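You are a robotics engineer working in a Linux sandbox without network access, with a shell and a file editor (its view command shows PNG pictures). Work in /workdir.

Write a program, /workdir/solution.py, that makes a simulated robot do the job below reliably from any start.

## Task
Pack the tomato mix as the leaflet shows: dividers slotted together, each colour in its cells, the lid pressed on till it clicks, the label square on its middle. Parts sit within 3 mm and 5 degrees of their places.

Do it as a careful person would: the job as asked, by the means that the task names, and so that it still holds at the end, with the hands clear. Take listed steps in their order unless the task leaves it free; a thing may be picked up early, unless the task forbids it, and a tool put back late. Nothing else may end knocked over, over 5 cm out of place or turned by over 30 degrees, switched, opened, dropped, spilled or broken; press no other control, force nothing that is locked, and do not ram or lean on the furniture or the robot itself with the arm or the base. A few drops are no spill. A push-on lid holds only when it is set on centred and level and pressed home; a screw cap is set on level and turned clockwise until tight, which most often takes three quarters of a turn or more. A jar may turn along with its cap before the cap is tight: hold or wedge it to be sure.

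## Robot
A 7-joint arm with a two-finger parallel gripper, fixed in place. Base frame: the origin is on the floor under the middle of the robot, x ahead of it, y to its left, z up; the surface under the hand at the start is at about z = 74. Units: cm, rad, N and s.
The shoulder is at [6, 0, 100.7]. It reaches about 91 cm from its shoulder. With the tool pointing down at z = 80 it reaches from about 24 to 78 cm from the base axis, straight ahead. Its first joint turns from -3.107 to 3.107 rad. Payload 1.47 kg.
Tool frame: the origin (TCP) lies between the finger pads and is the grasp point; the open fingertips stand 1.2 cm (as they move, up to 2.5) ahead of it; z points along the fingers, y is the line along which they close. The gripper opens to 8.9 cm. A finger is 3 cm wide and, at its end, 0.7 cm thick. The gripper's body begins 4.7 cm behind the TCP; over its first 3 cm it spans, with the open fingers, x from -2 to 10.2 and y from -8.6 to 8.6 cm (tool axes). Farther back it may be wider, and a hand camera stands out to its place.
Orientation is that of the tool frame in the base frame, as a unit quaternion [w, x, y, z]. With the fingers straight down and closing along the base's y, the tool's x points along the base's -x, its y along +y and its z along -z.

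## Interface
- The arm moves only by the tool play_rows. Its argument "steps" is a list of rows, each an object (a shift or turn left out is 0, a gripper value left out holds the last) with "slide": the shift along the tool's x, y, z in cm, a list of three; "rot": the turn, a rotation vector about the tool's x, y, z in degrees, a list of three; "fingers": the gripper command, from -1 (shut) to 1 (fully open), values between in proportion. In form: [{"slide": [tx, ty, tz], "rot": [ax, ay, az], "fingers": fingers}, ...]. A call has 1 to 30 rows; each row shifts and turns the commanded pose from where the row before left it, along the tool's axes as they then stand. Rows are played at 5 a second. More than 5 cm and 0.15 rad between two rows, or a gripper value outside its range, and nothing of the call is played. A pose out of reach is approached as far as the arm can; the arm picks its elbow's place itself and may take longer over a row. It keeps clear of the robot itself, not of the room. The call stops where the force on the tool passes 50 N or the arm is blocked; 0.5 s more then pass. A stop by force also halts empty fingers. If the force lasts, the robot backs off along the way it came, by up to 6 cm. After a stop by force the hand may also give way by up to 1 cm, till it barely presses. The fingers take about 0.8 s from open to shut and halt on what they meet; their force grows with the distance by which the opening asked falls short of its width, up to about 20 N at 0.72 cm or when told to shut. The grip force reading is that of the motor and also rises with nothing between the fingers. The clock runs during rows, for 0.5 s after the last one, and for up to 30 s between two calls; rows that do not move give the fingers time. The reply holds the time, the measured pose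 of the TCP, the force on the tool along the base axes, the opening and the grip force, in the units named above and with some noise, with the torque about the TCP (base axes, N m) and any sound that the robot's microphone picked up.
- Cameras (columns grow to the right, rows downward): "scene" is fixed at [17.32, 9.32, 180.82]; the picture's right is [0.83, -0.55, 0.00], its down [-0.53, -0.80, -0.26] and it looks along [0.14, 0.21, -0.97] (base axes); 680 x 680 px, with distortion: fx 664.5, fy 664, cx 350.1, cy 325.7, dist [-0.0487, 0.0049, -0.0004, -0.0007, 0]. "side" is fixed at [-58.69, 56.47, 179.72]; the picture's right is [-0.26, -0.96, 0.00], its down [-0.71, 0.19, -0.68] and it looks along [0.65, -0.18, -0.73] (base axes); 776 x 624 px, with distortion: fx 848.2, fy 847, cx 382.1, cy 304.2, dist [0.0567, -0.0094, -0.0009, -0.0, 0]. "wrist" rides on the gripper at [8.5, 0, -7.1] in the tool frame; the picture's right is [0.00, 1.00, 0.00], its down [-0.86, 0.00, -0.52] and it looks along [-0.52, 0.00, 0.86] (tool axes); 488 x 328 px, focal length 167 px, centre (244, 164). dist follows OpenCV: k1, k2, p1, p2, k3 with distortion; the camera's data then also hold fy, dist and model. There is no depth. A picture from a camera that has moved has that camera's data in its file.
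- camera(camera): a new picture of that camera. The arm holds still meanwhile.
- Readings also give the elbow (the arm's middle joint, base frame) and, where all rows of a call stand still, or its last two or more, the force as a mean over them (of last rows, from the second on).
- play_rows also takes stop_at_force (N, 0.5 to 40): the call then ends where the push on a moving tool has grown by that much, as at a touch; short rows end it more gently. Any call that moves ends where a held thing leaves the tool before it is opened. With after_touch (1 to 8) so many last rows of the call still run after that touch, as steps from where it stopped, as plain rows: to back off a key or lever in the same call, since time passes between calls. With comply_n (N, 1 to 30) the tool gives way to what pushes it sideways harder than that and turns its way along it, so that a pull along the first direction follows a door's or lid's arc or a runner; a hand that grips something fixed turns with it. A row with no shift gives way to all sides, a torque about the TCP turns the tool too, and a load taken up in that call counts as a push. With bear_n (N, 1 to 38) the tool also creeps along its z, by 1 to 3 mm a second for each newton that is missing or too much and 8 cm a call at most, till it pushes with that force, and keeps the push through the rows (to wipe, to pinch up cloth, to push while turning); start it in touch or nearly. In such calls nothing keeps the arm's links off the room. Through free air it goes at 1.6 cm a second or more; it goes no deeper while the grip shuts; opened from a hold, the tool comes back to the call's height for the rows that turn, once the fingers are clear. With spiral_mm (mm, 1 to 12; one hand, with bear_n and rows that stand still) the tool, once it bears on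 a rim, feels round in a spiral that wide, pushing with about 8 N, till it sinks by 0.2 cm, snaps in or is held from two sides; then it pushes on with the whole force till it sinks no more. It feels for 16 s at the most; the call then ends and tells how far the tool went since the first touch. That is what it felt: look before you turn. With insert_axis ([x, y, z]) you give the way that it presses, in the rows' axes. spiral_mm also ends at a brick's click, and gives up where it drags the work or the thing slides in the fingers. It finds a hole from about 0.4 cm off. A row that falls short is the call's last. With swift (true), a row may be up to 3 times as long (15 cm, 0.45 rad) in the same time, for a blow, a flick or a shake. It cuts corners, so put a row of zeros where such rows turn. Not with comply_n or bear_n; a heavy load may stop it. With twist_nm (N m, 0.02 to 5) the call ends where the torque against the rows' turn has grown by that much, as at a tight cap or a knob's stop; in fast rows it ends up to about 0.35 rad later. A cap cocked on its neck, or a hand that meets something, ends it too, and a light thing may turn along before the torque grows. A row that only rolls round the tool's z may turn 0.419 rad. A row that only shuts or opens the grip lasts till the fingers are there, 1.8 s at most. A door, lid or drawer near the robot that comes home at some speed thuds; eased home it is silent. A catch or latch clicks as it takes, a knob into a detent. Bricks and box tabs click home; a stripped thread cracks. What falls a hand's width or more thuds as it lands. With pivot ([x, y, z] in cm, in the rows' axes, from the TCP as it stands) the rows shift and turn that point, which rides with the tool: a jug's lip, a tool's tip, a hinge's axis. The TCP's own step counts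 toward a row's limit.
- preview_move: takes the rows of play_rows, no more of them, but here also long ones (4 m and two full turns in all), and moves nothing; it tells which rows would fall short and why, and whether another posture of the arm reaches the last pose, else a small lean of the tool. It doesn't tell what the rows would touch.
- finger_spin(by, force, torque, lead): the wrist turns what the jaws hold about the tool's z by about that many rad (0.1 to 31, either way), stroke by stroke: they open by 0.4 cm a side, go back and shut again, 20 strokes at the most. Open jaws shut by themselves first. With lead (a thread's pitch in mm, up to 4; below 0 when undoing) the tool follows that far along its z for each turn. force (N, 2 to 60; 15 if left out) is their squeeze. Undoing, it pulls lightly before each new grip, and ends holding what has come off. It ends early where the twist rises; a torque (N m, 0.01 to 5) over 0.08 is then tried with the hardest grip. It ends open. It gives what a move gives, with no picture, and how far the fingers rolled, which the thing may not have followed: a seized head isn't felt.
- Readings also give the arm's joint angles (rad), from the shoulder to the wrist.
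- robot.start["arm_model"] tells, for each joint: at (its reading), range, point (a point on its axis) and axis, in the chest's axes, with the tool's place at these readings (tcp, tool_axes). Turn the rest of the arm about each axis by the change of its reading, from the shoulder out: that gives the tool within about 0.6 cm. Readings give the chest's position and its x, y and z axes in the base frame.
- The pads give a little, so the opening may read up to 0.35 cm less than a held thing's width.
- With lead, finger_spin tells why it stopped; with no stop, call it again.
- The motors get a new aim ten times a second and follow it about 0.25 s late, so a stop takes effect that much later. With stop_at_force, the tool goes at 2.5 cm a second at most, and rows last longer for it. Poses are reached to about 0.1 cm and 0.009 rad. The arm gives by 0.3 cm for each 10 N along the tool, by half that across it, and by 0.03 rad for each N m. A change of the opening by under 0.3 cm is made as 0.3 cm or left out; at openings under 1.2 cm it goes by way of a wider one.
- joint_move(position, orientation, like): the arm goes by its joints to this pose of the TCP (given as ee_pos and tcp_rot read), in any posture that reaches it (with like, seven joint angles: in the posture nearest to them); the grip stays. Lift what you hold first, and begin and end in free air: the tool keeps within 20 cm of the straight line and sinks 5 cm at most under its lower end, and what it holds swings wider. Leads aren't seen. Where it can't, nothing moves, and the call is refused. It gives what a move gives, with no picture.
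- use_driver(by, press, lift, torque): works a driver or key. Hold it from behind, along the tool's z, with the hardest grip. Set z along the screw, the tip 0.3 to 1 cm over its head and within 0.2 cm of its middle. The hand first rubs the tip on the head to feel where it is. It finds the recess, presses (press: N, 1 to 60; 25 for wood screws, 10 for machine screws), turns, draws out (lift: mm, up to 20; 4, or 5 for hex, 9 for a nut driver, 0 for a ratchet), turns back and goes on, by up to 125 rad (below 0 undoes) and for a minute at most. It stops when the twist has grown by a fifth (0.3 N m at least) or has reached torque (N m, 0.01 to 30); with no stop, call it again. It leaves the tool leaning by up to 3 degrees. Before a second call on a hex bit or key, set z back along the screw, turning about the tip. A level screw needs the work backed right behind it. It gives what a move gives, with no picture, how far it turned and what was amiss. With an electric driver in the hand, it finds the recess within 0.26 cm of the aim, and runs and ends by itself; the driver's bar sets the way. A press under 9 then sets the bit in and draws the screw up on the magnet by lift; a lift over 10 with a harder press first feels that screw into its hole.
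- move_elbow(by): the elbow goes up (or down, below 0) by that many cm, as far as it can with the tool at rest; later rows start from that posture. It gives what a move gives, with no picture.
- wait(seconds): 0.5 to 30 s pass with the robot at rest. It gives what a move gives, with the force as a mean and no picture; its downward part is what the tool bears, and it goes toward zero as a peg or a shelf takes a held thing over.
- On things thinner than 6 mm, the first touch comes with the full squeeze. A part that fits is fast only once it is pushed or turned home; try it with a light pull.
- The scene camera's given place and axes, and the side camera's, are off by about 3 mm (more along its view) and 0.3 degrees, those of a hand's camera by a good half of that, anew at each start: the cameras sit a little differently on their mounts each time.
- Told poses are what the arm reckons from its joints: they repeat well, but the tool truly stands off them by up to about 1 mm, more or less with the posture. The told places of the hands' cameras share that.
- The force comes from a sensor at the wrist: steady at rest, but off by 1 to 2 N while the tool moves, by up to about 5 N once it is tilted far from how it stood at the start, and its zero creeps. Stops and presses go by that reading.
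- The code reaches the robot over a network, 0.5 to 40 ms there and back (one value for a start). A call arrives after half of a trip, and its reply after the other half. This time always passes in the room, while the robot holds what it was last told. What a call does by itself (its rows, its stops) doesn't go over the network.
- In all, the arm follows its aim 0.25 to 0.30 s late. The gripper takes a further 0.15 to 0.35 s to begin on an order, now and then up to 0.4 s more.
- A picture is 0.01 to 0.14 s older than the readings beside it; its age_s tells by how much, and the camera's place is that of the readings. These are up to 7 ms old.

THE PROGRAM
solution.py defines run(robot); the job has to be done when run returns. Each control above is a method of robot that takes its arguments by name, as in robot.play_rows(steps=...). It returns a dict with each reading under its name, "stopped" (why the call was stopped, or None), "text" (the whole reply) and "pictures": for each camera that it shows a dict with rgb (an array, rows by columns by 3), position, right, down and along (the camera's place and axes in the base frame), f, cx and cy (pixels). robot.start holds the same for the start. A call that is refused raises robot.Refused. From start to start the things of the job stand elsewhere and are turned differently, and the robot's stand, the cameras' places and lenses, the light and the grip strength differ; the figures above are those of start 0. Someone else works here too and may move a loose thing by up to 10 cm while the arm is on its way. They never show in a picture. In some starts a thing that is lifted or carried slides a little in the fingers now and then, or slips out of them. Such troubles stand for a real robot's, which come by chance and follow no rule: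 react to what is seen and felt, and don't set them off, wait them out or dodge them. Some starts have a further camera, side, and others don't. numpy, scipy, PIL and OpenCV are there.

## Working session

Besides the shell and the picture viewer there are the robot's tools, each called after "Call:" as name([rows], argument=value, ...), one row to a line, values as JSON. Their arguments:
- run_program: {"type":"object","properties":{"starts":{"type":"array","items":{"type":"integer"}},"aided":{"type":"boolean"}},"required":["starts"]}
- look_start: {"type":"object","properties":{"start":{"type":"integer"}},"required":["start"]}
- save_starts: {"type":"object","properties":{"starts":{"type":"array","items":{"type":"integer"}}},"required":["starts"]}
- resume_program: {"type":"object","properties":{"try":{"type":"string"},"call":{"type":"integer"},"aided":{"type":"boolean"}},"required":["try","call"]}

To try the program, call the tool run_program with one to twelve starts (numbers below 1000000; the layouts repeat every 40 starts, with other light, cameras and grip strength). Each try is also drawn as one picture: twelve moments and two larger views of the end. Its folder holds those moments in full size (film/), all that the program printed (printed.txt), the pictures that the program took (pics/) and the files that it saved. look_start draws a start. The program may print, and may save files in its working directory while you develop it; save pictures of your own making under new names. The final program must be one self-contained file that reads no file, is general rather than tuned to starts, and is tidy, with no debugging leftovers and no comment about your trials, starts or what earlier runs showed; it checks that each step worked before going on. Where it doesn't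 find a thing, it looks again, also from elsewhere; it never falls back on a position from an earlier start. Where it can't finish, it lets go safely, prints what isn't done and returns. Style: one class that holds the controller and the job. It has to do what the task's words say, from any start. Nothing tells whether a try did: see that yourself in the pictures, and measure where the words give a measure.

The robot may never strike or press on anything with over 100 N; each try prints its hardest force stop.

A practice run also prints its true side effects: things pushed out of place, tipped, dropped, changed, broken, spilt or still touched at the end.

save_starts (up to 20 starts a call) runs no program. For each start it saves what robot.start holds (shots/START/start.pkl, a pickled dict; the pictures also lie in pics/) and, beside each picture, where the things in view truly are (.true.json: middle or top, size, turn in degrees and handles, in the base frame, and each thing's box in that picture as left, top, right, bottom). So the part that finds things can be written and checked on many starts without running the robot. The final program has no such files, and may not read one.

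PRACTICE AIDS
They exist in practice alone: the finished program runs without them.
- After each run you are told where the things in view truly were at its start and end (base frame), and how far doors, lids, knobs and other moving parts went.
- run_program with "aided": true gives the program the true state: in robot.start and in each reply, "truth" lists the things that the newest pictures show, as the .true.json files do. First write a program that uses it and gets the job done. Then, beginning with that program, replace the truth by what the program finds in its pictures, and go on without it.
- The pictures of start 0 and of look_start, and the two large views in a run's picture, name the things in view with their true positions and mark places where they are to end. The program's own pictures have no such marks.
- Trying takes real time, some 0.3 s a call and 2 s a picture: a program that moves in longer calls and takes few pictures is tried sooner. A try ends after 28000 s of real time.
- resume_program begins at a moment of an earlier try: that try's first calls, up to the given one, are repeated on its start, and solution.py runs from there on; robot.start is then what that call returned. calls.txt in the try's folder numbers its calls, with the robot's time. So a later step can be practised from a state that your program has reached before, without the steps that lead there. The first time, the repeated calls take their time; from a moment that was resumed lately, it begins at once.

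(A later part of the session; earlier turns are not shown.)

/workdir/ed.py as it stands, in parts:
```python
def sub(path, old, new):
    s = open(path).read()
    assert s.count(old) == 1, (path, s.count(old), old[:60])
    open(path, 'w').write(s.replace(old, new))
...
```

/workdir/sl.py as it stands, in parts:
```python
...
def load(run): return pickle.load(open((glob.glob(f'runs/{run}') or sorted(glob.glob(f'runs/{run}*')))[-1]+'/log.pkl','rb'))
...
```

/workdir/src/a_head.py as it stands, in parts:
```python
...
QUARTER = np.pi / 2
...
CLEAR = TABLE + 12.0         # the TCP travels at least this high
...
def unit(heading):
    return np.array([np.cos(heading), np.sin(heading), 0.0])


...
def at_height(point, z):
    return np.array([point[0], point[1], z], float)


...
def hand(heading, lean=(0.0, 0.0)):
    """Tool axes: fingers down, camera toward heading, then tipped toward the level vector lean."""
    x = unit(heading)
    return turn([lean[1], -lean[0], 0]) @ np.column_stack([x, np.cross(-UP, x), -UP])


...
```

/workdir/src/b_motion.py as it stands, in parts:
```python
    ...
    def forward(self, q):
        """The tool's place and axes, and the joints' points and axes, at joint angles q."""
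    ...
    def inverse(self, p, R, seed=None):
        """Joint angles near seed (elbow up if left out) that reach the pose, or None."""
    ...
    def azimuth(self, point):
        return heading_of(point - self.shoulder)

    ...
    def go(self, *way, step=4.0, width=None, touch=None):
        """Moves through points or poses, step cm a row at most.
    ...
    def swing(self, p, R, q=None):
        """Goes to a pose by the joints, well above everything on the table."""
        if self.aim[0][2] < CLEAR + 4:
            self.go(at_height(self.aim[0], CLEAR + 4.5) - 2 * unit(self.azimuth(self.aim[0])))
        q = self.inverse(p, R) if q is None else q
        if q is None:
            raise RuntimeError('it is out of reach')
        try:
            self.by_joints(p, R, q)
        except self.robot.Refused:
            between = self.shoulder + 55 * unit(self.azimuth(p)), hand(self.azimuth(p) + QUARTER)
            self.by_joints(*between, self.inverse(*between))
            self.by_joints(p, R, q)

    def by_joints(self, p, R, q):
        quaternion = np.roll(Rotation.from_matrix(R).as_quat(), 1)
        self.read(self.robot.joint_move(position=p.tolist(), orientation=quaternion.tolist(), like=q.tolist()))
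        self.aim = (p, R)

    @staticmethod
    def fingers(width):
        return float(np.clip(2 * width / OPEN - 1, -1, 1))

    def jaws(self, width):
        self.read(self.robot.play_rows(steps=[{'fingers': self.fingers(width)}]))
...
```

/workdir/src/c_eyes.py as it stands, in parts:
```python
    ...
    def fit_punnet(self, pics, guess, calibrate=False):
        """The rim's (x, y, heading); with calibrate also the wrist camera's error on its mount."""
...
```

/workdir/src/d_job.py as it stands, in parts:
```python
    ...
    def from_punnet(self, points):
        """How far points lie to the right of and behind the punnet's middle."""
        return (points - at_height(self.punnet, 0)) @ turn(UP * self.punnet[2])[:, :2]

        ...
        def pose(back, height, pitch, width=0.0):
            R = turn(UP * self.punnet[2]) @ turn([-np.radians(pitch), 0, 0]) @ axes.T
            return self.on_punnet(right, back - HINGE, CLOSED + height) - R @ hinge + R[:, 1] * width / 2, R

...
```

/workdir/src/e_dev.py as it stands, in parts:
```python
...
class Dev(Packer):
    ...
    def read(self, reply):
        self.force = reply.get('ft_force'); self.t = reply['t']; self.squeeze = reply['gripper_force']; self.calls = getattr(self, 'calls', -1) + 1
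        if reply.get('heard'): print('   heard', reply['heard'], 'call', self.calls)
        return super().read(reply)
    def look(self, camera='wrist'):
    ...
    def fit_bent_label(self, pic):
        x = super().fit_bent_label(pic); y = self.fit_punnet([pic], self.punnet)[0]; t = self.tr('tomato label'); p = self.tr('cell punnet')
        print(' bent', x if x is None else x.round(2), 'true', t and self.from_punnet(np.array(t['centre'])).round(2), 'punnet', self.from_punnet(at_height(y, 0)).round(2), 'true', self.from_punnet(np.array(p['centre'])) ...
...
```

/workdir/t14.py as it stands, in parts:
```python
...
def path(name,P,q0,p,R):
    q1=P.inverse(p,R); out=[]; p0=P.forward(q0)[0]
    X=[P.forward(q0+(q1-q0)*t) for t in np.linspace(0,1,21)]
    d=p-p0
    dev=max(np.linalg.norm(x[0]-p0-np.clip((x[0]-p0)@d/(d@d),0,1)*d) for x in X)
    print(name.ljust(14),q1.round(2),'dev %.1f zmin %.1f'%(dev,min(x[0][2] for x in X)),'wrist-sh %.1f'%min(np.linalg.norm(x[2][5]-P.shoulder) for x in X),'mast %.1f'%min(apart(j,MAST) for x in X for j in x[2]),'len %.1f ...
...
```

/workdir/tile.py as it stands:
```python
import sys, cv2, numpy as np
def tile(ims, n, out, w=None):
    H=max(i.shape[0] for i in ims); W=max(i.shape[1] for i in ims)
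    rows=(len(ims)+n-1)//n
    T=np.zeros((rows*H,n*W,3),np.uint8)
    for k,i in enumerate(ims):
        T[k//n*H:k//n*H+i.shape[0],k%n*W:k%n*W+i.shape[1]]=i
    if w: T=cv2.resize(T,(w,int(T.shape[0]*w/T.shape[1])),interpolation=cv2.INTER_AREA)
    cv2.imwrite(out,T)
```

```bash
cd /workdir && cat src/d_job.py
```

```text
    # ---------------------------------------------------------------- looking round

    def look(self, camera='wrist'):
        self.read(self.robot.wait(seconds=0.5))
        self.aim = (self.p, self.R)
        return self.prepare(self.robot.camera(camera=camera)['pictures'][camera], camera, self.opening)

    def lookout(self, aside=0.0):
        """A high pose from which the wrist camera takes in much of the table."""
        heading = self.azimuth(self.centre) + aside
        return self.shoulder + 42 * unit(heading) + 8 * UP, hand(heading, 0.5 * unit(heading))

    def wide_views(self):
        """Pictures of the whole table: the last one from above, a fresh one, then the hand's own."""
        if self.overview is not None:
            yield self.overview
        away = self.azimuth(self.centre) - 1.4
        self.swing(self.shoulder + 33 * unit(away) + 5 * UP, hand(away))
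        self.overview = self.look('scene')
        self.swing(*self.lookout())
        yield self.overview
        for aside in (0.0, -0.6, 0.6):
            self.go(self.lookout(aside))
            yield self.look()

    def find(self, spot, viewpoint, fit, size):
        """Spots a part from afar and measures it from close by.
        Gives the last picture, the part's place and its heading."""
        outline = corners((-size[0] / 2, size[0] / 2), (-size[1] / 2, size[1] / 2), (0,))
        for wide in self.wide_views():
            for _ in range(2):
                part = spot(wide, self.on_punnet(0, 0, TABLE), 52)
                if part is None:
                    break
                self.blank(wide, self.placed(outline, [*part[0][:2], part[1]], part[0][2]))
                found = self.close_in(spot, viewpoint, fit, part)
                if found is not None:
                    return found
        raise RuntimeError('it is nowhere to be seen')

    def close_in(self, spot, viewpoint, fit, part):
        """Looks from viewpoint(place, heading), and follows the part if it has been moved."""
        for _ in range(4):
            try:
                pose = viewpoint(*part)
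            except RuntimeError:
                return None
            self.travel(*pose, width=OPEN)
            pic = self.look()
            here = spot(pic, part[0], 1.5)
            exact = here and fit(pic, *here)
            if exact and apart(exact[0], part[0]) < 1.5 and abs(wrap(exact[1] - part[1], np.pi)) < 0.12:
                return (pic, *exact)
            moved = exact or spot(pic, part[0], 12)
            if moved is None or not exact and apart(moved[0], part[0]) < 0.2:
                return None
            part = moved
        return None

    def on_punnet(self, right, back, z):
        """The point so far to the right of and behind the punnet's middle."""
        heading = self.punnet[2]
        return at_height(self.punnet, z) + right * unit(heading) + back * unit(heading + QUARTER)

    def from_punnet(self, points):
        """How far points lie to the right of and behind the punnet's middle."""
        return (points - at_height(self.punnet, 0)) @ turn(UP * self.punnet[2])[:, :2]

    def hide_punnet(self, pic):
        self.blank(pic, self.placed(corners((-10, 10), (-5.1, 5.1), (0, -4)), self.punnet, RIM))

    def find_punnet(self):
        """Measures the punnet from four sides, which also shows how the wrist camera really sits."""
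        self.mount_error = np.zeros(6)
        self.swing(*self.lookout())
        self.look()
        for wide in self.wide_views():
            found = self.spot_punnet(wide, self.centre, 40)
            if found is None:
                continue
            place = found[0]
            heading = self.easy(place, found[1] + QUARTER) - QUARTER
            pics = []
            for twist, z in ((0, 16), (QUARTER, 22), (QUARTER, 13), (np.pi, 16)):
                self.go((at_height(place, TABLE + z), hand(heading + twist)))
                pics.append(self.look())
            found = self.spot_punnet(pics[1], place, 10)
            if found is None:
                continue
            guess = [*found[0][:2], heading + wrap(found[1] - heading, np.pi)]
            x, share = self.fit_punnet(pics, self.fit_punnet(pics[1:2], guess)[0], calibrate=True)
            if share > 0.6:
                self.punnet, self.mount_error = x[:3], x[3:]
                return
        raise RuntimeError('the punnet is nowhere to be seen')

    def follow_punnet(self, *pics):
        """The punnet has some play in its nest, so it is measured again before each placing."""
        x, share = self.fit_punnet(pics, self.punnet)
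        if share > 0.5:
            self.punnet = x
        elif share < 0.25:
            self.punnet = None
            raise RuntimeError('the punnet is not where it was')

    # ---------------------------------------------------------------- dividers

    def divider_viewpoint(self, length, place, heading):
        """The pose that puts the wrist camera into a divider's plane, between its ends."""
        heading = self.easy(place, heading)
        back, height = (0.0, 8.4) if length == LONG else (5.0, 6.0)
        return self.pointing_at(place - back * unit(heading), height, heading, heading)

    def take_divider(self, length):
        def spot(pic, near, radius):
            self.hide_punnet(pic)
            return self.spot_divider(pic, near, radius, length, RACKED)

        _, place, heading = self.find(spot, partial(self.divider_viewpoint, length),
                                      partial(self.fit_divider, length=length), (length, 2))
        heading = self.easy(place, heading)
        depth = 1.5 if length == LONG else 1.0
        self.pinch(*self.pointing_at(place - UP * depth, TIP, heading, heading), 2.2, 0.0, (0.1, 0.6))
        self.hold(place, heading)
        self.rise(5.0, step=1.5)

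    def check_held_divider(self, pic, length):
        """Measures how the divider sits along the fingers by the end that the camera sees."""
        place, heading = self.held()
        way = unit(heading)
        beyond = (pic.origin - place) @ way > length / 2
        end = self.card_end(pic, place - UP * DIVIDER_HEIGHT * beyond, way, length / 2, 1.2)
        slid = 0.0 if end is None else end - length / 2 + 0.2 * beyond
        self.hold(place + way * slid * (1.0 if abs(slid) > 0.25 else 0.5), heading)

    def slot_heading(self, length):
        return self.easy(self.on_punnet(0, 0, 0), self.punnet[2] + QUARTER * (length == SHORT))

    def divider_is_in(self, length, right):
        heading, seat = self.slot_heading(length), self.on_punnet(right, 0, SEATED)
        self.travel(*self.divider_viewpoint(length, seat, heading), height=SEATED + 6, width=OPEN)
        pic = self.look()
        self.follow_punnet(pic)
        seat = self.on_punnet(right, 0, SEATED)
        found = self.spot_divider(pic, seat, 1.0, length, SEATED, heading + np.radians([-4, -2, 0, 2, 4]))
        return found is not None and abs((found[0] - seat) @ unit(heading + QUARTER)) < 0.35

    def insert_divider(self, length, right):
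        """Lowers the held divider between the punnet's ribs, feeling for them if it meets an edge."""
        heading, above = self.slot_heading(length), RIM + DIVIDER_HEIGHT
        self.travel(*self.carrying(self.on_punnet(right, 0, above + 1.5), heading), step=3.0)
        pic = self.look()
        self.follow_punnet(pic)
        self.check_held_divider(pic, length)
        heading += wrap(self.punnet[2] - heading, QUARTER)
        lowest = SEATED + 0.5 * (1 if length == SHORT else -1)
        for along, aside in ((0, 0), (-0.15, 0), (0.15, 0), (0, 0.15), (0, -0.15), (-0.3, 0), (0.3, 0)):
            top = self.on_punnet(right, 0, above + 0.4) + along * unit(heading) + aside * unit(heading + QUARTER)
            self.go(self.carrying(top, heading), step=1.0)
            self.lower(self.carrying(at_height(top, lowest), heading)[0][2])
            if self.held()[0][2] < SEATED + 1.5:
                self.release(1.4)
                self.rise(2.2, step=1.0)
                return
            self.go(self.carrying(top, heading), step=1.0)
        raise RuntimeError('it does not go in')

    def set_divider(self, length, right, again):
        """Puts a divider in and presses it down, which also tells whether it is seated."""
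        if not (again and self.divider_is_in(length, right)):
            self.take_divider(length)
            self.insert_divider(length, right)
        self.go((self.on_punnet(right, 0, SEATED + 1.8 + TIP), hand(self.slot_heading(length))), width=0.0)
        self.jaws(0.0)
        self.lower(SEATED + TIP - 0.5, step=0.3)
        if self.p[2] > SEATED + TIP + 0.3:
            raise RuntimeError('it stands too high')
        self.rise(2.0)
        if not self.divider_is_in(length, right):
            raise RuntimeError('it is not seen in its place')

    # ---------------------------------------------------------------- tomatoes

    def roomy_heading(self, place, others):
        """A heading at which the open fingers come down clear of other tomatoes and the punnet."""
        def room(heading):
            pads = self.placed(corners((-1.3, 0, 1.3), (-3.3, 3.3), (0,)), [*place[:2], heading], 0)
            gaps = [apart(pad, other) - TOMATO for pad in pads for other in others]
            gaps += list(np.max(np.abs(self.from_punnet(pads)) - np.array(PUNNET[:2]) / 2, 1) - 0.8)
            return min(gaps + [0.6])

        return max(self.azimuth(place) + np.radians([0, 30, -30, 60, -60, 90]), key=room)

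    def take_tomato(self, colour):
        def spot(pic, near, radius):
            self.hide_punnet(pic)
            places = [place for place, seen in self.spot_tomatoes(pic, near, radius, IN_TRAY) if seen == colour]
            return (min(places, key=partial(apart, near)), 0.0) if places else None

        def viewpoint(place, _):
            return self.pointing_at(place - 3 * unit(self.azimuth(place)), 9.0, self.azimuth(place))

        def fit(pic, place, _):
            exact = self.fit_tomato(pic, place)
            return None if exact is None else (exact, 0.0)

        pic, place, _ = self.find(spot, viewpoint, fit, (4.4, 4.4))
        others = [other for other, _ in self.spot_tomatoes(pic, place, 8, IN_TRAY) if apart(other, place) > 2]
        heading = self.roomy_heading(place, others)
        self.pinch(*self.pointing_at(place - UP * 0.3, TIP, heading), 5.4, 3.03, (3.1, 3.9))
        self.hold(place, heading)
        self.rise(5.5, step=1.5)

    def tomato_is_in(self, colour, right, back):
        heading = self.punnet[2] + QUARTER
        self.travel(self.on_punnet(right, back - 5.5, CLEAR - 1), hand(heading), height=CLEAR - 3, width=OPEN)
        cell = self.on_punnet(right, back, IN_CELL)
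        return any(seen == colour and apart(place, cell) < 1.2
                   for place, seen in self.spot_tomatoes(self.look(), cell, 3, IN_CELL))

    def pack_tomato(self, row, column, again):
        """Lets a tomato down into its cell, with the fingertips just over the cell's walls."""
        colour, right, back = PLAN[row][column], PITCH * (column - 1.5), PITCH * (row - 0.5)
        if again and self.tomato_is_in(colour, right, back):
            return
        self.take_tomato(colour)
        heading = self.punnet[2] + QUARTER
        self.travel(*self.carrying(self.on_punnet(right, back, RIM + 3), heading), height=RIM + 5, step=3.0)
        pic = self.look()
        self.follow_punnet(pic)
        place, held_heading = self.held()
        exact = self.fit_tomato(pic, place, self.R.T[:2])
        if exact is not None:
            self.hold(place + self.R[:, 0] * ((exact - place) @ self.R[:, 0]), held_heading)
        p, R = self.carrying(self.on_punnet(right, back, RIM + 1.5), heading)
        self.go((p, R), step=1.0)
        wall = SEATED if 0 < column < len(PLAN[row]) - 1 else RIM
        tips = corners((-TIP_HALF, TIP_HALF), (-2.7, 2.7), (TIP,)) @ R.T
        self.lower(wall + 0.15 - tips[:, 2].min(), force=3.0, step=0.3)
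        self.release(4.0)
        self.rise(3.0, step=1.5)
        if not self.tomato_is_in(colour, right, back):
            raise RuntimeError('it is not seen in its cell')

    # ---------------------------------------------------------------- the lid

    def lid_grip(self, place, heading):
        """The most upright, central and square pinch of the lid's raised middle that is in reach."""
        inward = -np.sign(wrap(heading - self.azimuth(place)))
        options = product((0, 10, 20, 30, 38, 45, 50), (0, 2, 4), (0, 10, 20, 28, 35))
        for lean, offset, skew in sorted(options, key=lambda o: o[0] / 10 + 0.8 * o[1] + (o[2] / 10) ** 2):
            way, slope = heading + inward * np.radians(skew), np.sin(np.radians(lean))
            R = hand(way, unit(way) * np.radians(lean))
            tips = place - offset * unit(heading) + slope * unit(way) + UP * 1.1 * (1 + slope)
            p = tips - R[:, 2] * self.tip(BOSS)
            if self.reaches(p + UP * 3.5, R, 0.4):
                return p, R, 6.8 + 2.1 * min(1, skew / 25), lean <= 20 and not (offset or skew)
        raise RuntimeError('it is out of reach')

    def check_held_lid(self, pic, square):
        """Measures how the lid sits in the fingers. Held square, it can only slide along them."""
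        place, heading = self.held()
        found = self.fit_lid(pic, place, heading, min(1.0, self.opening / BOSS), 0.7)
        if found is not None and square:
            shift = (found[0] - place) @ unit(heading)
            self.hold(place + unit(heading) * shift * (abs(shift) > 0.3), heading)
        elif found is not None:
            self.hold(*found)

    def lift_lid(self, place, heading):
        """Picks the lid up and tells whether the grip is square enough to press it on with."""
        heading = self.easy(place, heading)
        p, R, width, square = self.lid_grip(place, heading)
        squeeze = 4.45 if width < 7 else 4.7
        self.pinch(p, R, width, squeeze, (squeeze + 0.07, 6.5))
        self.hold(place, heading)
        self.go(self.aim[0] + UP * 1.5, self.aim[0] + UP * 3 - unit(self.azimuth(place)), step=1.0)
        self.check_held_lid(self.look(), square)
        return square

    def rest_lid(self):
        """Lays the held lid across the punnet, from where it can be taken square."""
        heading = self.easy(self.on_punnet(0, 0, 0), self.punnet[2] + QUARTER)
        self.go(self.carrying(self.on_punnet(0, 0, RIM + 2), heading), step=3.0)
        self.lower(self.aim[0][2] - 3, force=2.5, step=0.3)
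        self.lid_rest = (self.on_punnet(0, 0, RIM), heading)
        self.release(OPEN)

    def take_lid(self):
        """Takes the lid. One that is only just in reach is rested across the punnet and taken anew."""
        def spot(pic, near, radius):
            self.hide_punnet(pic)
            return self.spot_lid(pic, near, radius, TABLE, np.radians(np.arange(0, 180, 4)))

        def viewpoint(place, heading):
            near = apart(place, self.shoulder) < 68
            return self.pointing_at(place, 18.0, self.easy(place, heading) if near else self.azimuth(place))

        if self.lid_rest is None:
            square = self.lift_lid(*self.find(spot, viewpoint, self.fit_lid, (LID[0] + 3, LID[1] + 3))[1:])
            place, heading = self.held()
            right, back = self.from_punnet(place)
            self.go(self.carrying(at_height(place, RIM + 2.2) - 2 * unit(self.azimuth(place)), heading),
                    self.carrying(self.on_punnet(0.8 * right, 0.35 * back, RIM + 2.2), heading), step=3.0)
            if square:
                return
            self.rest_lid()
        place, heading = self.lid_rest
        self.travel(at_height(place, RIM + 13), hand(heading), width=OPEN)
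        pic = self.look()
        found = self.fit_lid(pic, place, heading)
        if found is None:
            found = self.spot_lid(pic, place, 6, RIM, heading + np.radians(np.arange(-40, 41, 4)))
            found = found and self.fit_lid(pic, *found)
        if found is None:
            self.lid_rest = None
            raise RuntimeError('it is not seen on the punnet')
        self.lift_lid(*found)

    def close_punnet(self, _):
        """Lowers the lid where its wall goes down deepest over the rim, then presses till it clicks."""
        self.take_lid()
        heading = self.easy(self.on_punnet(0, 0, 0), self.punnet[2])
        self.go(self.carrying(self.on_punnet(0, 0, RIM + 2), heading), step=3.0)
        pic = self.look()
        self.follow_punnet(pic)
        self.check_held_lid(pic, True)
        heading += wrap(self.punnet[2] - heading, np.pi)

        def feel(right, back):
            self.go(at_height(self.aim[0], self.aim[0][2] + RIM + 0.5 - self.held()[0][2]),
                    self.carrying(self.on_punnet(right, back, RIM + 0.5), heading), step=1.0)
            self.lower(self.aim[0][2] - 2, force=3.0)
            return self.held()[0][2]

        self.sounds, heights = '', {}
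        for offset in ((0, 0), (0.25, 0), (-0.25, 0), (0, 0.2), (0, -0.2), (0.5, 0), (-0.5, 0)):
            heights[offset] = feel(*offset)
            if heights[offset] < RIM - 0.3:
                break
        else:
            feel(*min(heights, key=heights.get))
        self.go(self.aim[0] - UP * 2, step=0.1, touch=22)
        if 'snap' not in self.sounds:
            self.rise(2.5, step=1.0)
            self.rest_lid()
            raise RuntimeError('it does not click')
        self.release(6.8)
        self.rise(6.0)

    # ---------------------------------------------------------------- the label

    def label_grip(self, hinge, heading):
        """A sideways pinch of the label's free end: the pose, a pose before it and its posture."""
        best = (np.inf,)
        for skew, pitch in np.radians([(0, 20), (0, 10), (0, 30), (10, 15), (20, 10), (30, 10)]):
            R = sideways(heading + skew * np.sign(wrap(self.azimuth(hinge) - heading)), pitch)
            p = hinge - R[:, 2] * (TIP + 0.25 + TIP_HALF * np.sin(skew))
            before = p - 5 * unit(heading) + 8 * UP
            toward = self.azimuth(p - R[:, 2] * 27)
            for elbow, forearm in product((0, 0.4, 0.8, -0.4), (0, 1.2, -1.2)):
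                seed = [toward - elbow / 2, 0.4, elbow, 1.7, forearm, 0.6, -QUARTER - forearm]
                q = self.inverse(p + 0.7 * unit(toward), R, seed)
                posture = None if q is None else self.inverse(before, R, q)
                if posture is None:
                    continue
                joints = self.forward(posture)[2]
                links = np.r_[np.linspace(joints[1], joints[3], 6), np.linspace(joints[3], joints[5], 6)]
                cost = (abs(elbow) + 2 * np.abs(posture - q).max()
                        + max(0, 15 - min(apart(point, MAST) for point in links))
                        + 3 * max(0, 0.35 - abs(q[5])) + 2 * max(0, np.abs(q[[4, 6]]).max() - 2.3))
                if cost < best[0]:
                    best = (cost, p, R, before, posture)
            if best[0] < 3:
                break
        if len(best) == 1:
            raise RuntimeError('it is out of reach')
        return best[1:]

    def take_label(self):
        """Pinches the label's free end and peels it off. Gives the hinge at which its held part
        bends and that part's axes, both in the tool's frame."""
        def spot(pic, near, radius):
            return self.spot_label(pic, near, radius, DISPENSED, self.punnet[2] + np.radians(np.arange(-70, 71, 7)))

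        def viewpoint(place, _):
            return self.pointing_at(place, 9.0, self.azimuth(place))

        _, place, heading = self.find(spot, viewpoint, self.fit_label, (7, 5))
        way = unit(heading + QUARTER)
        hinge = place - HINGE * way + UP * 0.05
        p, R, before, posture = self.label_grip(hinge, heading + QUARTER)
        self.go(self.aim[0] + 6 * (UP - unit(self.azimuth(place))), width=2.8)
        self.swing(before, R, posture)
        found = spot(self.look(), place, 12)
        if found is None or apart(found[0], place) > 1.0:
            raise RuntimeError('it is no longer where it was')
        self.go((p - R[:, 2] * 2.5, R), step=2.0)
        self.go((p, R), step=0.6)
        self.jaws(0.0)
        for degrees in (1.5, 3.0, 5.0):
            roll = turn(way * np.radians(degrees))
            self.go((hinge + UP * 0.04 * degrees + roll @ (p - hinge), roll @ R), step=0.3)
        self.go((p + 2 * UP - 0.5 * way, R), step=0.5)
        self.go(before + 4 * UP, step=2.0)
        if spot(self.look(), place, 2) is not None:
            raise RuntimeError('it stayed on the dispenser')
        dipped = turn(unit(heading) * np.arcsin(R[2, 2])) @ turn(UP * heading)
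        return R.T @ (hinge - p), R.T @ dipped

    def lay_label(self, hinge, axes):
        """Lays the label's free part on the lid, rolls the held part down and slips the fingers off it."""
        def pose(back, height, pitch, width=0.0):
            R = turn(UP * self.punnet[2]) @ turn([-np.radians(pitch), 0, 0]) @ axes.T
            return self.on_punnet(right, back - HINGE, CLOSED + height) - R @ hinge + R[:, 1] * width / 2, R

        right = 0.0
        self.swing(*pose(0, 11, 90))
        self.go(pose(1.6, 3, 65))
        self.go(pose(0.65, 1.8, 65), pose(0.1, 0.8, 70), step=0.6)
        off = self.fit_bent_label(self.look())
        if off is not None:
            right = -off[0]
        self.go(pose(0.1, 0.8, 70), step=0.3)
        self.go(pose(0, 0.2, 90), pose(0, 0.2, 100), step=0.6)
        for width in (0.6, 1.2, 1.8):
            self.go(pose(0, 0.2, 100, width), width=width)
        self.go(pose(0, -0.25, 100, 1.8), step=0.15)
        self.go(pose(0, 0.2, 100, 1.8), pose(-1.6, 0.2, 100, 1.8), step=0.3)
        self.rise(3.0, step=1.0)

    def label_on_lid(self):
        """The label's place and heading on the lid, or None."""
        self.travel(self.on_punnet(0, -3, CLOSED + 9), hand(self.punnet[2] + QUARTER), width=OPEN)
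        pic = self.look()
        found = self.spot_label(pic, self.on_punnet(0, 0, CLOSED), 4, CLOSED,
                                self.punnet[2] + np.radians(np.arange(-28, 29, 7)))
        return found and self.fit_label(pic, *found)

    def stick_label(self, again):
        """Measures the shut punnet from both ends, lays the label on and presses it down."""
        if not (again and self.label_on_lid()):
            pics = []
            for twist in (0, np.pi):
                self.travel(self.on_punnet(0, 0, CLOSED + 10), hand(self.punnet[2] + twist), width=OPEN)
                pics.append(self.look())
            self.follow_punnet(*pics)
            self.lay_label(*self.take_label())
        self.jaws(0.0)
        for back in (1.4, 0.0, -1.4):
            self.go((self.on_punnet(0, back, CLOSED + TIP + 0.8), hand(self.punnet[2])), step=2.0)
            self.lower(CLOSED + TIP - 0.8, force=5.0)
            self.rise(0.8)
        found = self.label_on_lid()
        if found is None:
            raise RuntimeError('it is not seen on the lid')
        if apart(found[0], self.punnet) > 0.35 or abs(found[1] - self.punnet[2]) > np.radians(5):
            raise RuntimeError('it is not square on the middle of the lid')

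    # ---------------------------------------------------------------- the job

    def attempt(self, name, step):
        """Runs a step till it works, with a fresh look at the table after each mishap."""
        for k in range(4):
            try:
                if self.punnet is None:
                    self.find_punnet()
                step(k > 0)
                return True
            except (RuntimeError, self.robot.Refused) as mishap:
                print(f'{name}: {mishap}')
            self.overview = None
            try:
                self.let_go()
            except (RuntimeError, self.robot.Refused) as mishap:
                print(f'letting go: {mishap}')
        return False

    def run(self):
        steps = [('long divider', partial(self.set_divider, LONG, 0.0))]
        steps += [(f'short divider {k + 1}', partial(self.set_divider, SHORT, PITCH * (k - 1))) for k in range(3)]
        steps += [(f'{colour} tomato in row {row + 1}', partial(self.pack_tomato, row, column))
                  for row, colours in enumerate(PLAN) for column, colour in enumerate(colours)]
        steps += [('lid', self.close_punnet), ('label', self.stick_label)]
        for k, (name, step) in enumerate(steps):
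            if not self.attempt(name, step):
                print('Not done:', ', '.join(name for name, _ in steps[k:]))
                return
        print('The tomato mix is packed.')
```

```bash
cd /workdir && cat src/e_run.py src/e_dev.py mk.sh out.sh ed.py off.py kin.py sl.py; cat src/exp.py; ls runs | tail -30
```

```text
def run(robot):
    Packer(robot).run()


import pickle, sys, traceback
class Dev(Packer):
    def __init__(self, robot):
        self.log = []; self.T = {}; self.seen = []; self.t = 0; self.stepname = ''
        if robot.start['t'] > 5:
            run, call = RESUME; L = pickle.load(open(f'/workdir/runs/{run}/log.pkl', 'rb')); here = robot.start
            super().__init__(SimpleNamespace(start=pickle.load(open(f'/workdir/shots/{run.split("start")[1]}/start.pkl', 'rb')))); self.robot = robot
            self.read(here); self.aim = (self.p, self.R); self.calls = call
            for l in L[:2]: self.prepare(l['pic'], l['cam'], l['opening'])
            l = [l for l in L if l['call'] <= call + 1][-1]; self.punnet, self.mount_error, self.grip = l['punnet'], l['mount_error'], l['grip']; self.taken_at = l.get('taken_at'); self.lid_rest = l.get('lid_rest')
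            for k in L:
                if k['call'] <= call + 1:
                    for t in k['truth']: self.T[t['name']] = t
            self.log = L[:2]
        else: super().__init__(robot); self.calls = 0
    def read(self, reply):
        self.force = reply.get('ft_force'); self.t = reply['t']; self.squeeze = reply['gripper_force']; self.calls = getattr(self, 'calls', -1) + 1
        if reply.get('heard'): print('   heard', reply['heard'], 'call', self.calls)
        return super().read(reply)
    def look(self, camera='wrist'):
        was = self.aim
        self.read(self.robot.wait(seconds=0.5)); self.aim = (self.p, self.R)
        r = self.robot.camera(camera=camera); self.calls += 1; tag = sys._getframe(1).f_code.co_name
        self.seen = r.get('truth', [])
        self.log.append(dict(tag=tag, step=self.stepname, cam=camera, pic=r['pictures'][camera], truth=self.seen, p=self.p, R=self.R, aim=was, opening=self.opening, call=self.calls,
                             lid_rest=self.lid_rest, punnet=self.punnet, mount_error=self.mount_error, grip=self.grip, taken_at=self.taken_at))
        for t in self.seen: self.T[t['name']] = t
        return self.prepare(r['pictures'][camera], camera, self.opening)
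    def tr(self, name, near=None):
        c = [t for t in self.seen if name in t['name'] and 'rack' not in t['name'] and 'disp' not in t['name']] or [t for n, t in self.T.items() if name == n]
        return min(c, key=lambda t: 0 if near is None else np.linalg.norm(np.array(t['centre']) - near)) if c else None
    def rel(self, name, right, back):
        t, p = self.tr(name, self.on_punnet(right, back, 77)), self.tr('cell punnet')
        if not t or not p: return '?'
        d = (np.array(t['centre']) - p['centre']) @ turn(UP * self.punnet[2])
        return '(%.2f %.2f z%.1f y%d t%d)' % (d[0] - right, d[1] - back, t['centre'][2], round(np.degrees(wrap(np.radians(t['yaw'] - p['yaw']), QUARTER))), t['tilt'])
    def lower(self, z, force=4.0, step=0.2):
        hit = super().lower(z, force, step); tag = sys._getframe(1).f_code.co_name
        if hit and tag in ('set_divider', 'insert_divider', 'feel'): print(' T%.2f' % (self.held()[0][2] if self.grip else self.p[2] - TIP), end='')
        elif hit and tag != 'stick_label': print('  ', tag, 'touch', round(self.p[2] - z, 2), end='')
        return hit
    def check_held_divider(self, pic, length):
        a = self.held(); super().check_held_divider(pic, length); self.show('divider', a, 1.5)
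    def check_held_lid(self, pic, square):
        a = self.held(); super().check_held_lid(pic, square); self.show('lid', a, -1.05)
    def show(self, name, a, dz):
        b = self.held(); t = self.tr(name, b[0])
        if t: print('   held corr %.2f err' % ((b[0] - a[0]) @ unit(a[1])), ((b[0] - UP * dz - t['centre']) @ turn(UP * b[1])).round(2), 'tilt', t['tilt'], end='')
    def set_divider(self, length, right, again):
        super().set_divider(length, right, again); print('  =>', self.rel('long divider' if length == LONG else 'short divider', right, 0))
    def pinch(self, p, R, width, closings, holds):
        super().pinch(p, R, width, closings, holds)
        if closings: print(' %.0fN' % self.squeeze + (' o%.2f' % self.opening) * (closings > 4), end='')
    def pack_tomato(self, row, column, again):
        super().pack_tomato(row, column, again); print('', self.rel('cocktail tomato', PITCH * (column - 1.5), PITCH * (row - .5)), end='\n' * (column + row == 4))
    def lid_grip(self, place, heading):
        r = super().lid_grip(place, heading); print('   lid r %.0f lean %.0f w %.1f' % (apart(place, self.shoulder), np.degrees(np.linalg.norm(unhand(r[1])[1])), r[2]), r[3], end=''); return r
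    def label_grip(self, hinge, heading):
        r = super().label_grip(hinge, heading); t = self.tr('tomato label')
        print('\n   label skew %.0f pitch %.0f' % (np.degrees(wrap(heading_of(r[1][:, 2]) - heading)), np.degrees(np.arcsin(-r[1][2, 2]))), r[3].round(1), t and ((hinge + HINGE * unit(heading) - t['centre']) @ turn(UP * (heading - QUARTER))).round(2), end=''); return r
    def fit_bent_label(self, pic):
        x = super().fit_bent_label(pic); y = self.fit_punnet([pic], self.punnet)[0]; t = self.tr('tomato label'); p = self.tr('cell punnet')
        print(' bent', x if x is None else x.round(2), 'true', t and self.from_punnet(np.array(t['centre'])).round(2), 'punnet', self.from_punnet(at_height(y, 0)).round(2), 'true', self.from_punnet(np.array(p['centre'])).round(2), end=''); return x
    def label_on_lid(self):
        f = super().label_on_lid(); print(' seen', f and self.from_punnet(f[0]).round(2), end=''); self.pl(); return f
    def pl(self):
        print('  => label', self.rel('tomato label', 0, 0), 'lid', self.rel('domed lid', 0, 0))
    def attempt(self, name, step):
        self.stepname = name; self.marks = getattr(self, 'marks', []) + [(name, self.calls)]
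        return super().attempt(name, step)
    def let_go(self):
        print('   MISHAP at call', self.calls, 'log', len(self.log), self.p.round(1), self.q.round(1)); super().let_go()


def run(robot):
    j = Dev(robot)
    try: experiment(j) if robot.start['t'] > 5 or RESUME is None else j.run()
    except Exception: print(traceback.format_exc())
    print('t', j.t, 'calls', j.calls, [c for _, c in getattr(j, 'marks', [])])
    pickle.dump(j.log, open('log.pkl', 'wb'))
    print(' ' * 2000)
cd /workdir; cat src/a_head.py src/b_motion.py src/c_eyes.py src/d_job.py src/e_${1:-dev}.py > solution.py; [ "${1:-dev}" = dev ] && cat src/exp.py >> solution.py; python3 -m py_compile solution.py; wc -l solution.py
for d in $(ls -d /workdir/runs/${1:-$(ls /workdir/runs | tail -1 | cut -c1-3)}*); do echo "## $(basename $d)"; grep -v '^ *$' $d/printed.txt | python3 -c "
import sys,re
s=sys.stdin.read()
s=re.sub(r' z76.6 y[-0-9]* t[0-9]*| z76.5 y0 t0| tilt 0|   heard snap call \d+','',s)
def small(m): return '' if max(abs(float(x)) for x in m.group(1).split())<0.21 else m.group(0)
s=re.sub(r' +held corr [-.\d]+ err \[([-. \d]+)\]',small,s)
s=re.sub(r'(?:  =>)? \(([-.\d]+ [-.\d]+)\)',small,s)
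s=re.sub(r' T(77\.9\d|78\.0\d|78\.9\d|79\.0\d)','.',s); s=re.sub(r' ([4-9]|1[01])N','+',s)
s=re.sub(r'(?<=[.+])\n',' ',s); s=re.sub(r' +',' ',s); s=re.sub(r'\nt ([\d.]+) calls (\d+).*',r' t\1',s); s=re.sub(r'Not done: ([^,]*),.*',r'NOT DONE \1',s)
print(s.replace('The tomato mix is packed.','OK').strip()[:1500])"; done
def sub(path, old, new):
    s = open(path).read()
    assert s.count(old) == 1, (path, s.count(old), old[:60])
    open(path, 'w').write(s.replace(old, new))
A, B, C, D, E = ('/workdir/src/%s.py' % n for n in ('a_head', 'b_motion', 'c_eyes', 'd_job', 'e_dev'))
import sys,glob,pickle,time,numpy as np,cv2
from tile import tile
src=''.join(open(f'src/{n}.py').read() for n in('a_head','b_motion','c_eyes','d_job'))+'''
    def __init__(self): pass
    @staticmethod
    def tip(w): return np.interp(w, [3.6, 4.5, 5.3, 6.7, 8.9], [2.48, 2.37, 2.28, 1.97, 1.28])
'''
exec(src)
def load(run):
    L=pickle.load(open((glob.glob(f'runs/{run}') or sorted(glob.glob(f'runs/{run}*')))[-1]+'/log.pkl','rb'))
    P=Packer(); P.gains={}; P.mount_error=np.zeros(6)
    W=[l for l in L if l['cam']=='wrist']
    P.mount=np.median([l['R'].T@(np.array(l['pic']['position'])-l['p']) for l in W],0)
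    P.mount_axes=Rotation.from_matrix([np.array([l['pic'][k] for k in('right','down','along')])@l['R'] for l in W]).mean().as_matrix()
    c=[l for l in L if l['cam']=='scene'][0]['pic']; o,a=np.array(c['position']),np.array(c['along']); P.centre=o+a*(74-o[2])/a[2]
    T={}
    for l in L:
        for t in l['truth']: T.setdefault(t['name'],t)
        l['T']=dict(T); T={**T,**{t['name']:t for t in l['truth']}}; l['T']=T
    return P,L
def pic(P,l): return P.prepare(l['pic'],l['cam'],l['opening'])
def tag(L,t): return [l for l in L if l['tag']==t]
def tru(l,name,near=None):
    c=[t for t in l['truth'] if t['name']==name] or [l['T'][name]]
    t=min(c,key=lambda t:0 if near is None else np.linalg.norm(np.array(t['centre'][:2])-near[:2]))
    return np.array(t['centre'],float),np.radians(t['yaw'])
def err(f,t,per=np.pi):
    if f is None: return 'None'
    d=(np.r_[f[0][:2],0]-np.r_[t[0][:2],0]); return '(%.2f %.2f %.1f%s)'%(d@unit(t[1]),d@unit(t[1]+np.pi/2),np.degrees(wrap(f[1]-t[1],per)),' v%.2f'%f[2] if len(f)>2 else '')
def calib(P,L):
    pic(P,tag(L,'over')[0]); V=tag(L,'punnet')[:4]; t=tru(V[0],'cell punnet')
    x,sh=P.fit_punnet([pic(P,l) for l in V],t[0]+[.3,.2,0],t[1]+.02,True); P.mount_error=x[3:]; return x,sh,t
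def load2(run):
    P,L=load(run); pic(P,L[0]); P.mount_error=L[-1]['mount_error']; P.punnet=[l['punnet'] for l in L if l['punnet'] is not None][0]; return P,L
import sys,glob,pickle,numpy as np
src=''.join(open(f'src/{n}.py').read() for n in('a_head','b_motion','c_eyes','d_job'))
exec(src)
def packer(s):
    return Packer(SimpleNamespace(start=pickle.load(open(f'/workdir/shots/{s}/start.pkl','rb'))))
def log(run): return pickle.load(open(f'runs/{run}/log.pkl','rb'))
import sys,glob,pickle,cv2
from tile import *
# sl.py run scale ncol idx|tag[#k][:crop] ...
run,sc,n=sys.argv[1],float(sys.argv[2]),int(sys.argv[3])
ims=[]
def load(run): return pickle.load(open((glob.glob(f'runs/{run}') or sorted(glob.glob(f'runs/{run}*')))[-1]+'/log.pkl','rb'))
L=load(run)
for a in sys.argv[4:]:
    crop=None
    if a.startswith('@'): L=load(a[1:]); continue
    if ':' in a: a,c=a.split(':'); crop=list(map(int,c.split(',')))
    if a.isdigit(): l=L[int(a)]
    else:
        t,_,k=a.partition('#'); l=[l for l in L if l['tag']==t][int(k or 0)]
    i=l['pic']['rgb'][...,::-1]
    if crop: i=i[crop[1]:crop[3],crop[0]:crop[2]]
    i=cv2.resize(i,None,fx=sc,fy=sc,interpolation=cv2.INTER_CUBIC)
    cv2.putText(i,a,(4,14),0,0.5,(255,0,255),1)
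    ims.append(i)
tile(ims,n,'v/a.png')
RESUME = ('042_start19', 302)
def experiment(j):
    h = j.punnet[2]; p0, R0, q0 = j.p, j.R, j.q
    print(p0, q0)
    def tryit(name, q):
        p, R = j.forward(q)[:2]
        try:
            j.by_joints(p, R, q); print(name, 'ok', j.q.round(2), j.p.round(0)); return True
        except Exception as e:
            print(name, 'refused', q.round(2), p.round(0)); return False
    q1 = j.inverse(j.on_punnet(0, -.7, CLOSED + 13.7), sideways(h + QUARTER, QUARTER))
    for t in np.arange(1, 9) / 8: tryit(t, q0 + (q1 - q0) * t)
    for t in (0, .125, .25, .375, .5):
        if tryit('back %s' % t, q0 + (q1 - q0) * t): break
036_start13
036_start14
036_start15
036_start16
036_start2
036_start31
036_start4
036_start6
036_start9
037_start6
038_start6
039_start9
040_start2
041_start16
042_start17
042_start19
042_start20
042_start21
042_start22
042_start23
042_start24
042_start25
042_start26
042_start27
042_start28
042_start6
043_start28
044_start28
045_start28
046_start19
```

```bash
cd /workdir && cp -r src src_bak3 && cat > /tmp/e1.py <<'EOF'
import sys; sys.path.insert(0,'/workdir')
from ed import *
sub(B,'''        try:
            self.by_joints(p, R, q)
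        except self.robot.Refused:
            between = self.shoulder + 55 * unit(self.azimuth(p)), hand(self.azimuth(p) + QUARTER)
            self.by_joints(*between, self.inverse(*between))
            self.by_joints(p, R, q)

    def by_joints(self, p, R, q):
        quaternion = np.roll(Rotation.from_matrix(R).as_quat(), 1)
        self.read(self.robot.joint_move(position=p.tolist(), orientation=quaternion.tolist(), like=q.tolist()))
        self.aim = (p, R)
''','''        self.by_joints(p, R, q)

    def by_joints(self, p, R, q, splits=3):
        """A move that the robot refuses in one piece is made in two halves."""
        quaternion = np.roll(Rotation.from_matrix(R).as_quat(), 1)
        try:
            self.read(self.robot.joint_move(position=p.tolist(), orientation=quaternion.tolist(), like=q.tolist()))
        except self.robot.Refused:
            if not splits:
                raise
            posture = (self.q + q) / 2
            midway, axes = self.forward(posture)[:2]
            self.by_joints(at_height(midway, max(midway[2], CLEAR + 4)), axes, posture, splits - 1)
            self.by_joints(p, R, q, splits - 1)
        self.aim = (p, R)
''')
sub(D,'''        off = self.fit_bent_label(self.look())
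        if off is not None:
            right = -off[0]
        self.go(pose(0.1, 0.8, 70), step=0.3)
        self.go(pose(0, 0.2, 90), pose(0, 0.2, 100), step=0.6)
        for width in (0.6, 1.2, 1.8):
            self.go(pose(0, 0.2, 100, width), width=width)
''','''        pic = self.look()
        off, (rim, share) = self.fit_bent_label(pic), self.fit_punnet([pic], self.punnet)
        if off is not None and share > 0.3:
            right = 0.8 * (self.from_punnet(at_height(rim, 0))[0] - off[0])
        self.go(pose(0.1, 0.8, 70), step=0.3)
        self.go(pose(0, 0.2, 90), pose(0, 0.2, 100), step=0.6)
        self.go(pose(0, 0.0, 100), step=0.1)
        for width in (0.6, 1.2, 1.8):
            self.go(pose(0, 0.1, 100, width), width=width)
''')
EOF
python3 /tmp/e1.py; cat runs/042_start26/printed.txt | head -20; python3 - <<'EOF'
import pickle,numpy as np
L=pickle.load(open('/workdir/runs/042_start26/log.pkl','rb'))
for i,l in enumerate(L[:16]): print(i,l['tag'],l['cam'],l['p'].round(1),l['call'])
for t in L[1]['truth']: print(t['name'],t['centre'],t['yaw'])
EOF
python3 sl.py 042_start26 1 2 1 6 7 8
```

```text
long divider: it is nowhere to be seen
   MISHAP at call 39 log 12 [ 19.4  39.8 108.8] [ 0.9 -0.6  0.2  2.4  0.2  0.8 -0.2]
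long divider: it is nowhere to be seen
   MISHAP at call 61 log 18 [ 19.5  39.7 108.7] [ 0.9 -0.6  0.2  2.4  0.2  0.8 -0.2]
long divider: it is nowhere to be seen
   MISHAP at call 86 log 25 [71.2 27.9 84.9] [ 0.6  1.1 -0.1  0.8 -0.4  1.3  1.7]
long divider: it is nowhere to be seen
   MISHAP at call 108 log 31 [ 19.5  39.7 108.8] [ 1.  -0.6  0.2  2.4  0.2  0.8 -0.2]
Not done: long divider, short divider 1, short divider 2, short divider 3, red tomato in row 1, yellow tomato in row 1, green tomato in row 1, orange tomato in row 1, green tomato in row 2, orange tomato in row 2, red tomato in row 2, yellow tomato in row 2, lid, label
t 195.5 calls 110 [0]
                                                                                                                                                                                                                                                                                                                                                                                                                                                                                                                                                                                                                                                                                                                                                                                                                                                                                                                                                                                                                                                                                                                                                                                                                                                                                                                                                                                                                                                                                                                                                                                                                                                                                                                                                                                                          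                                                                                                                                                                                                                                                                      
0 find_punnet wrist [ 39.6  25.2 108.7] 3
1 wide_views scene [ 30.  -22.6 105.7] 6
2 find_punnet wrist [44.8 41.5 90. ] 10
3 find_punnet wrist [44.8 41.5 95.9] 13
4 find_punnet wrist [44.8 41.4 87. ] 16
5 find_punnet wrist [44.8 41.4 90. ] 19
6 close_in wrist [64.6 17.  86. ] 22
7 wide_views scene [ 30.  -22.6 105.7] 26
8 close_in wrist [64.7 17.  85.9] 30
9 wide_views wrist [ 39.6  25.2 108.7] 33
10 wide_views wrist [ 48.    2.  108.7] 36
11 wide_views wrist [ 19.4  39.8 108.8] 39
12 divider_is_in wrist [44.3 41.1 86.4] 44
13 wide_views scene [ 30.  -22.6 105.6] 48
14 close_in wrist [64.6 17.  85.9] 52
15 wide_views wrist [ 39.6  25.2 108.7] 55
long divider [75.7, 21.5, 76.1] -65.0
short divider [64.8, 16.4, 76.1] -65.0
short divider [68.4, 18.1, 76.1] -65.0
short divider [72.0, 19.8, 76.1] -65.0
cocktail tomato [31.2, 53.6, 76.0] -136.0
cocktail tomato [36.3, 67.9, 76.0] -89.0
cocktail tomato [21.6, 53.8, 76.0] -42.0
cocktail tomato [36.1, 58.3, 76.0] 5.0
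cocktail tomato [41.0, 63.0, 76.0] 52.0
cocktail tomato [26.5, 58.5, 76.0] 99.0
cocktail tomato [31.4, 63.2, 76.0] 146.0
cocktail tomato [26.3, 48.9, 76.0] -167.0
tomato label [7.3, 63.3, 81.0] -73.0
domed lid [61.6, 45.5, 75.0] 133.0
```

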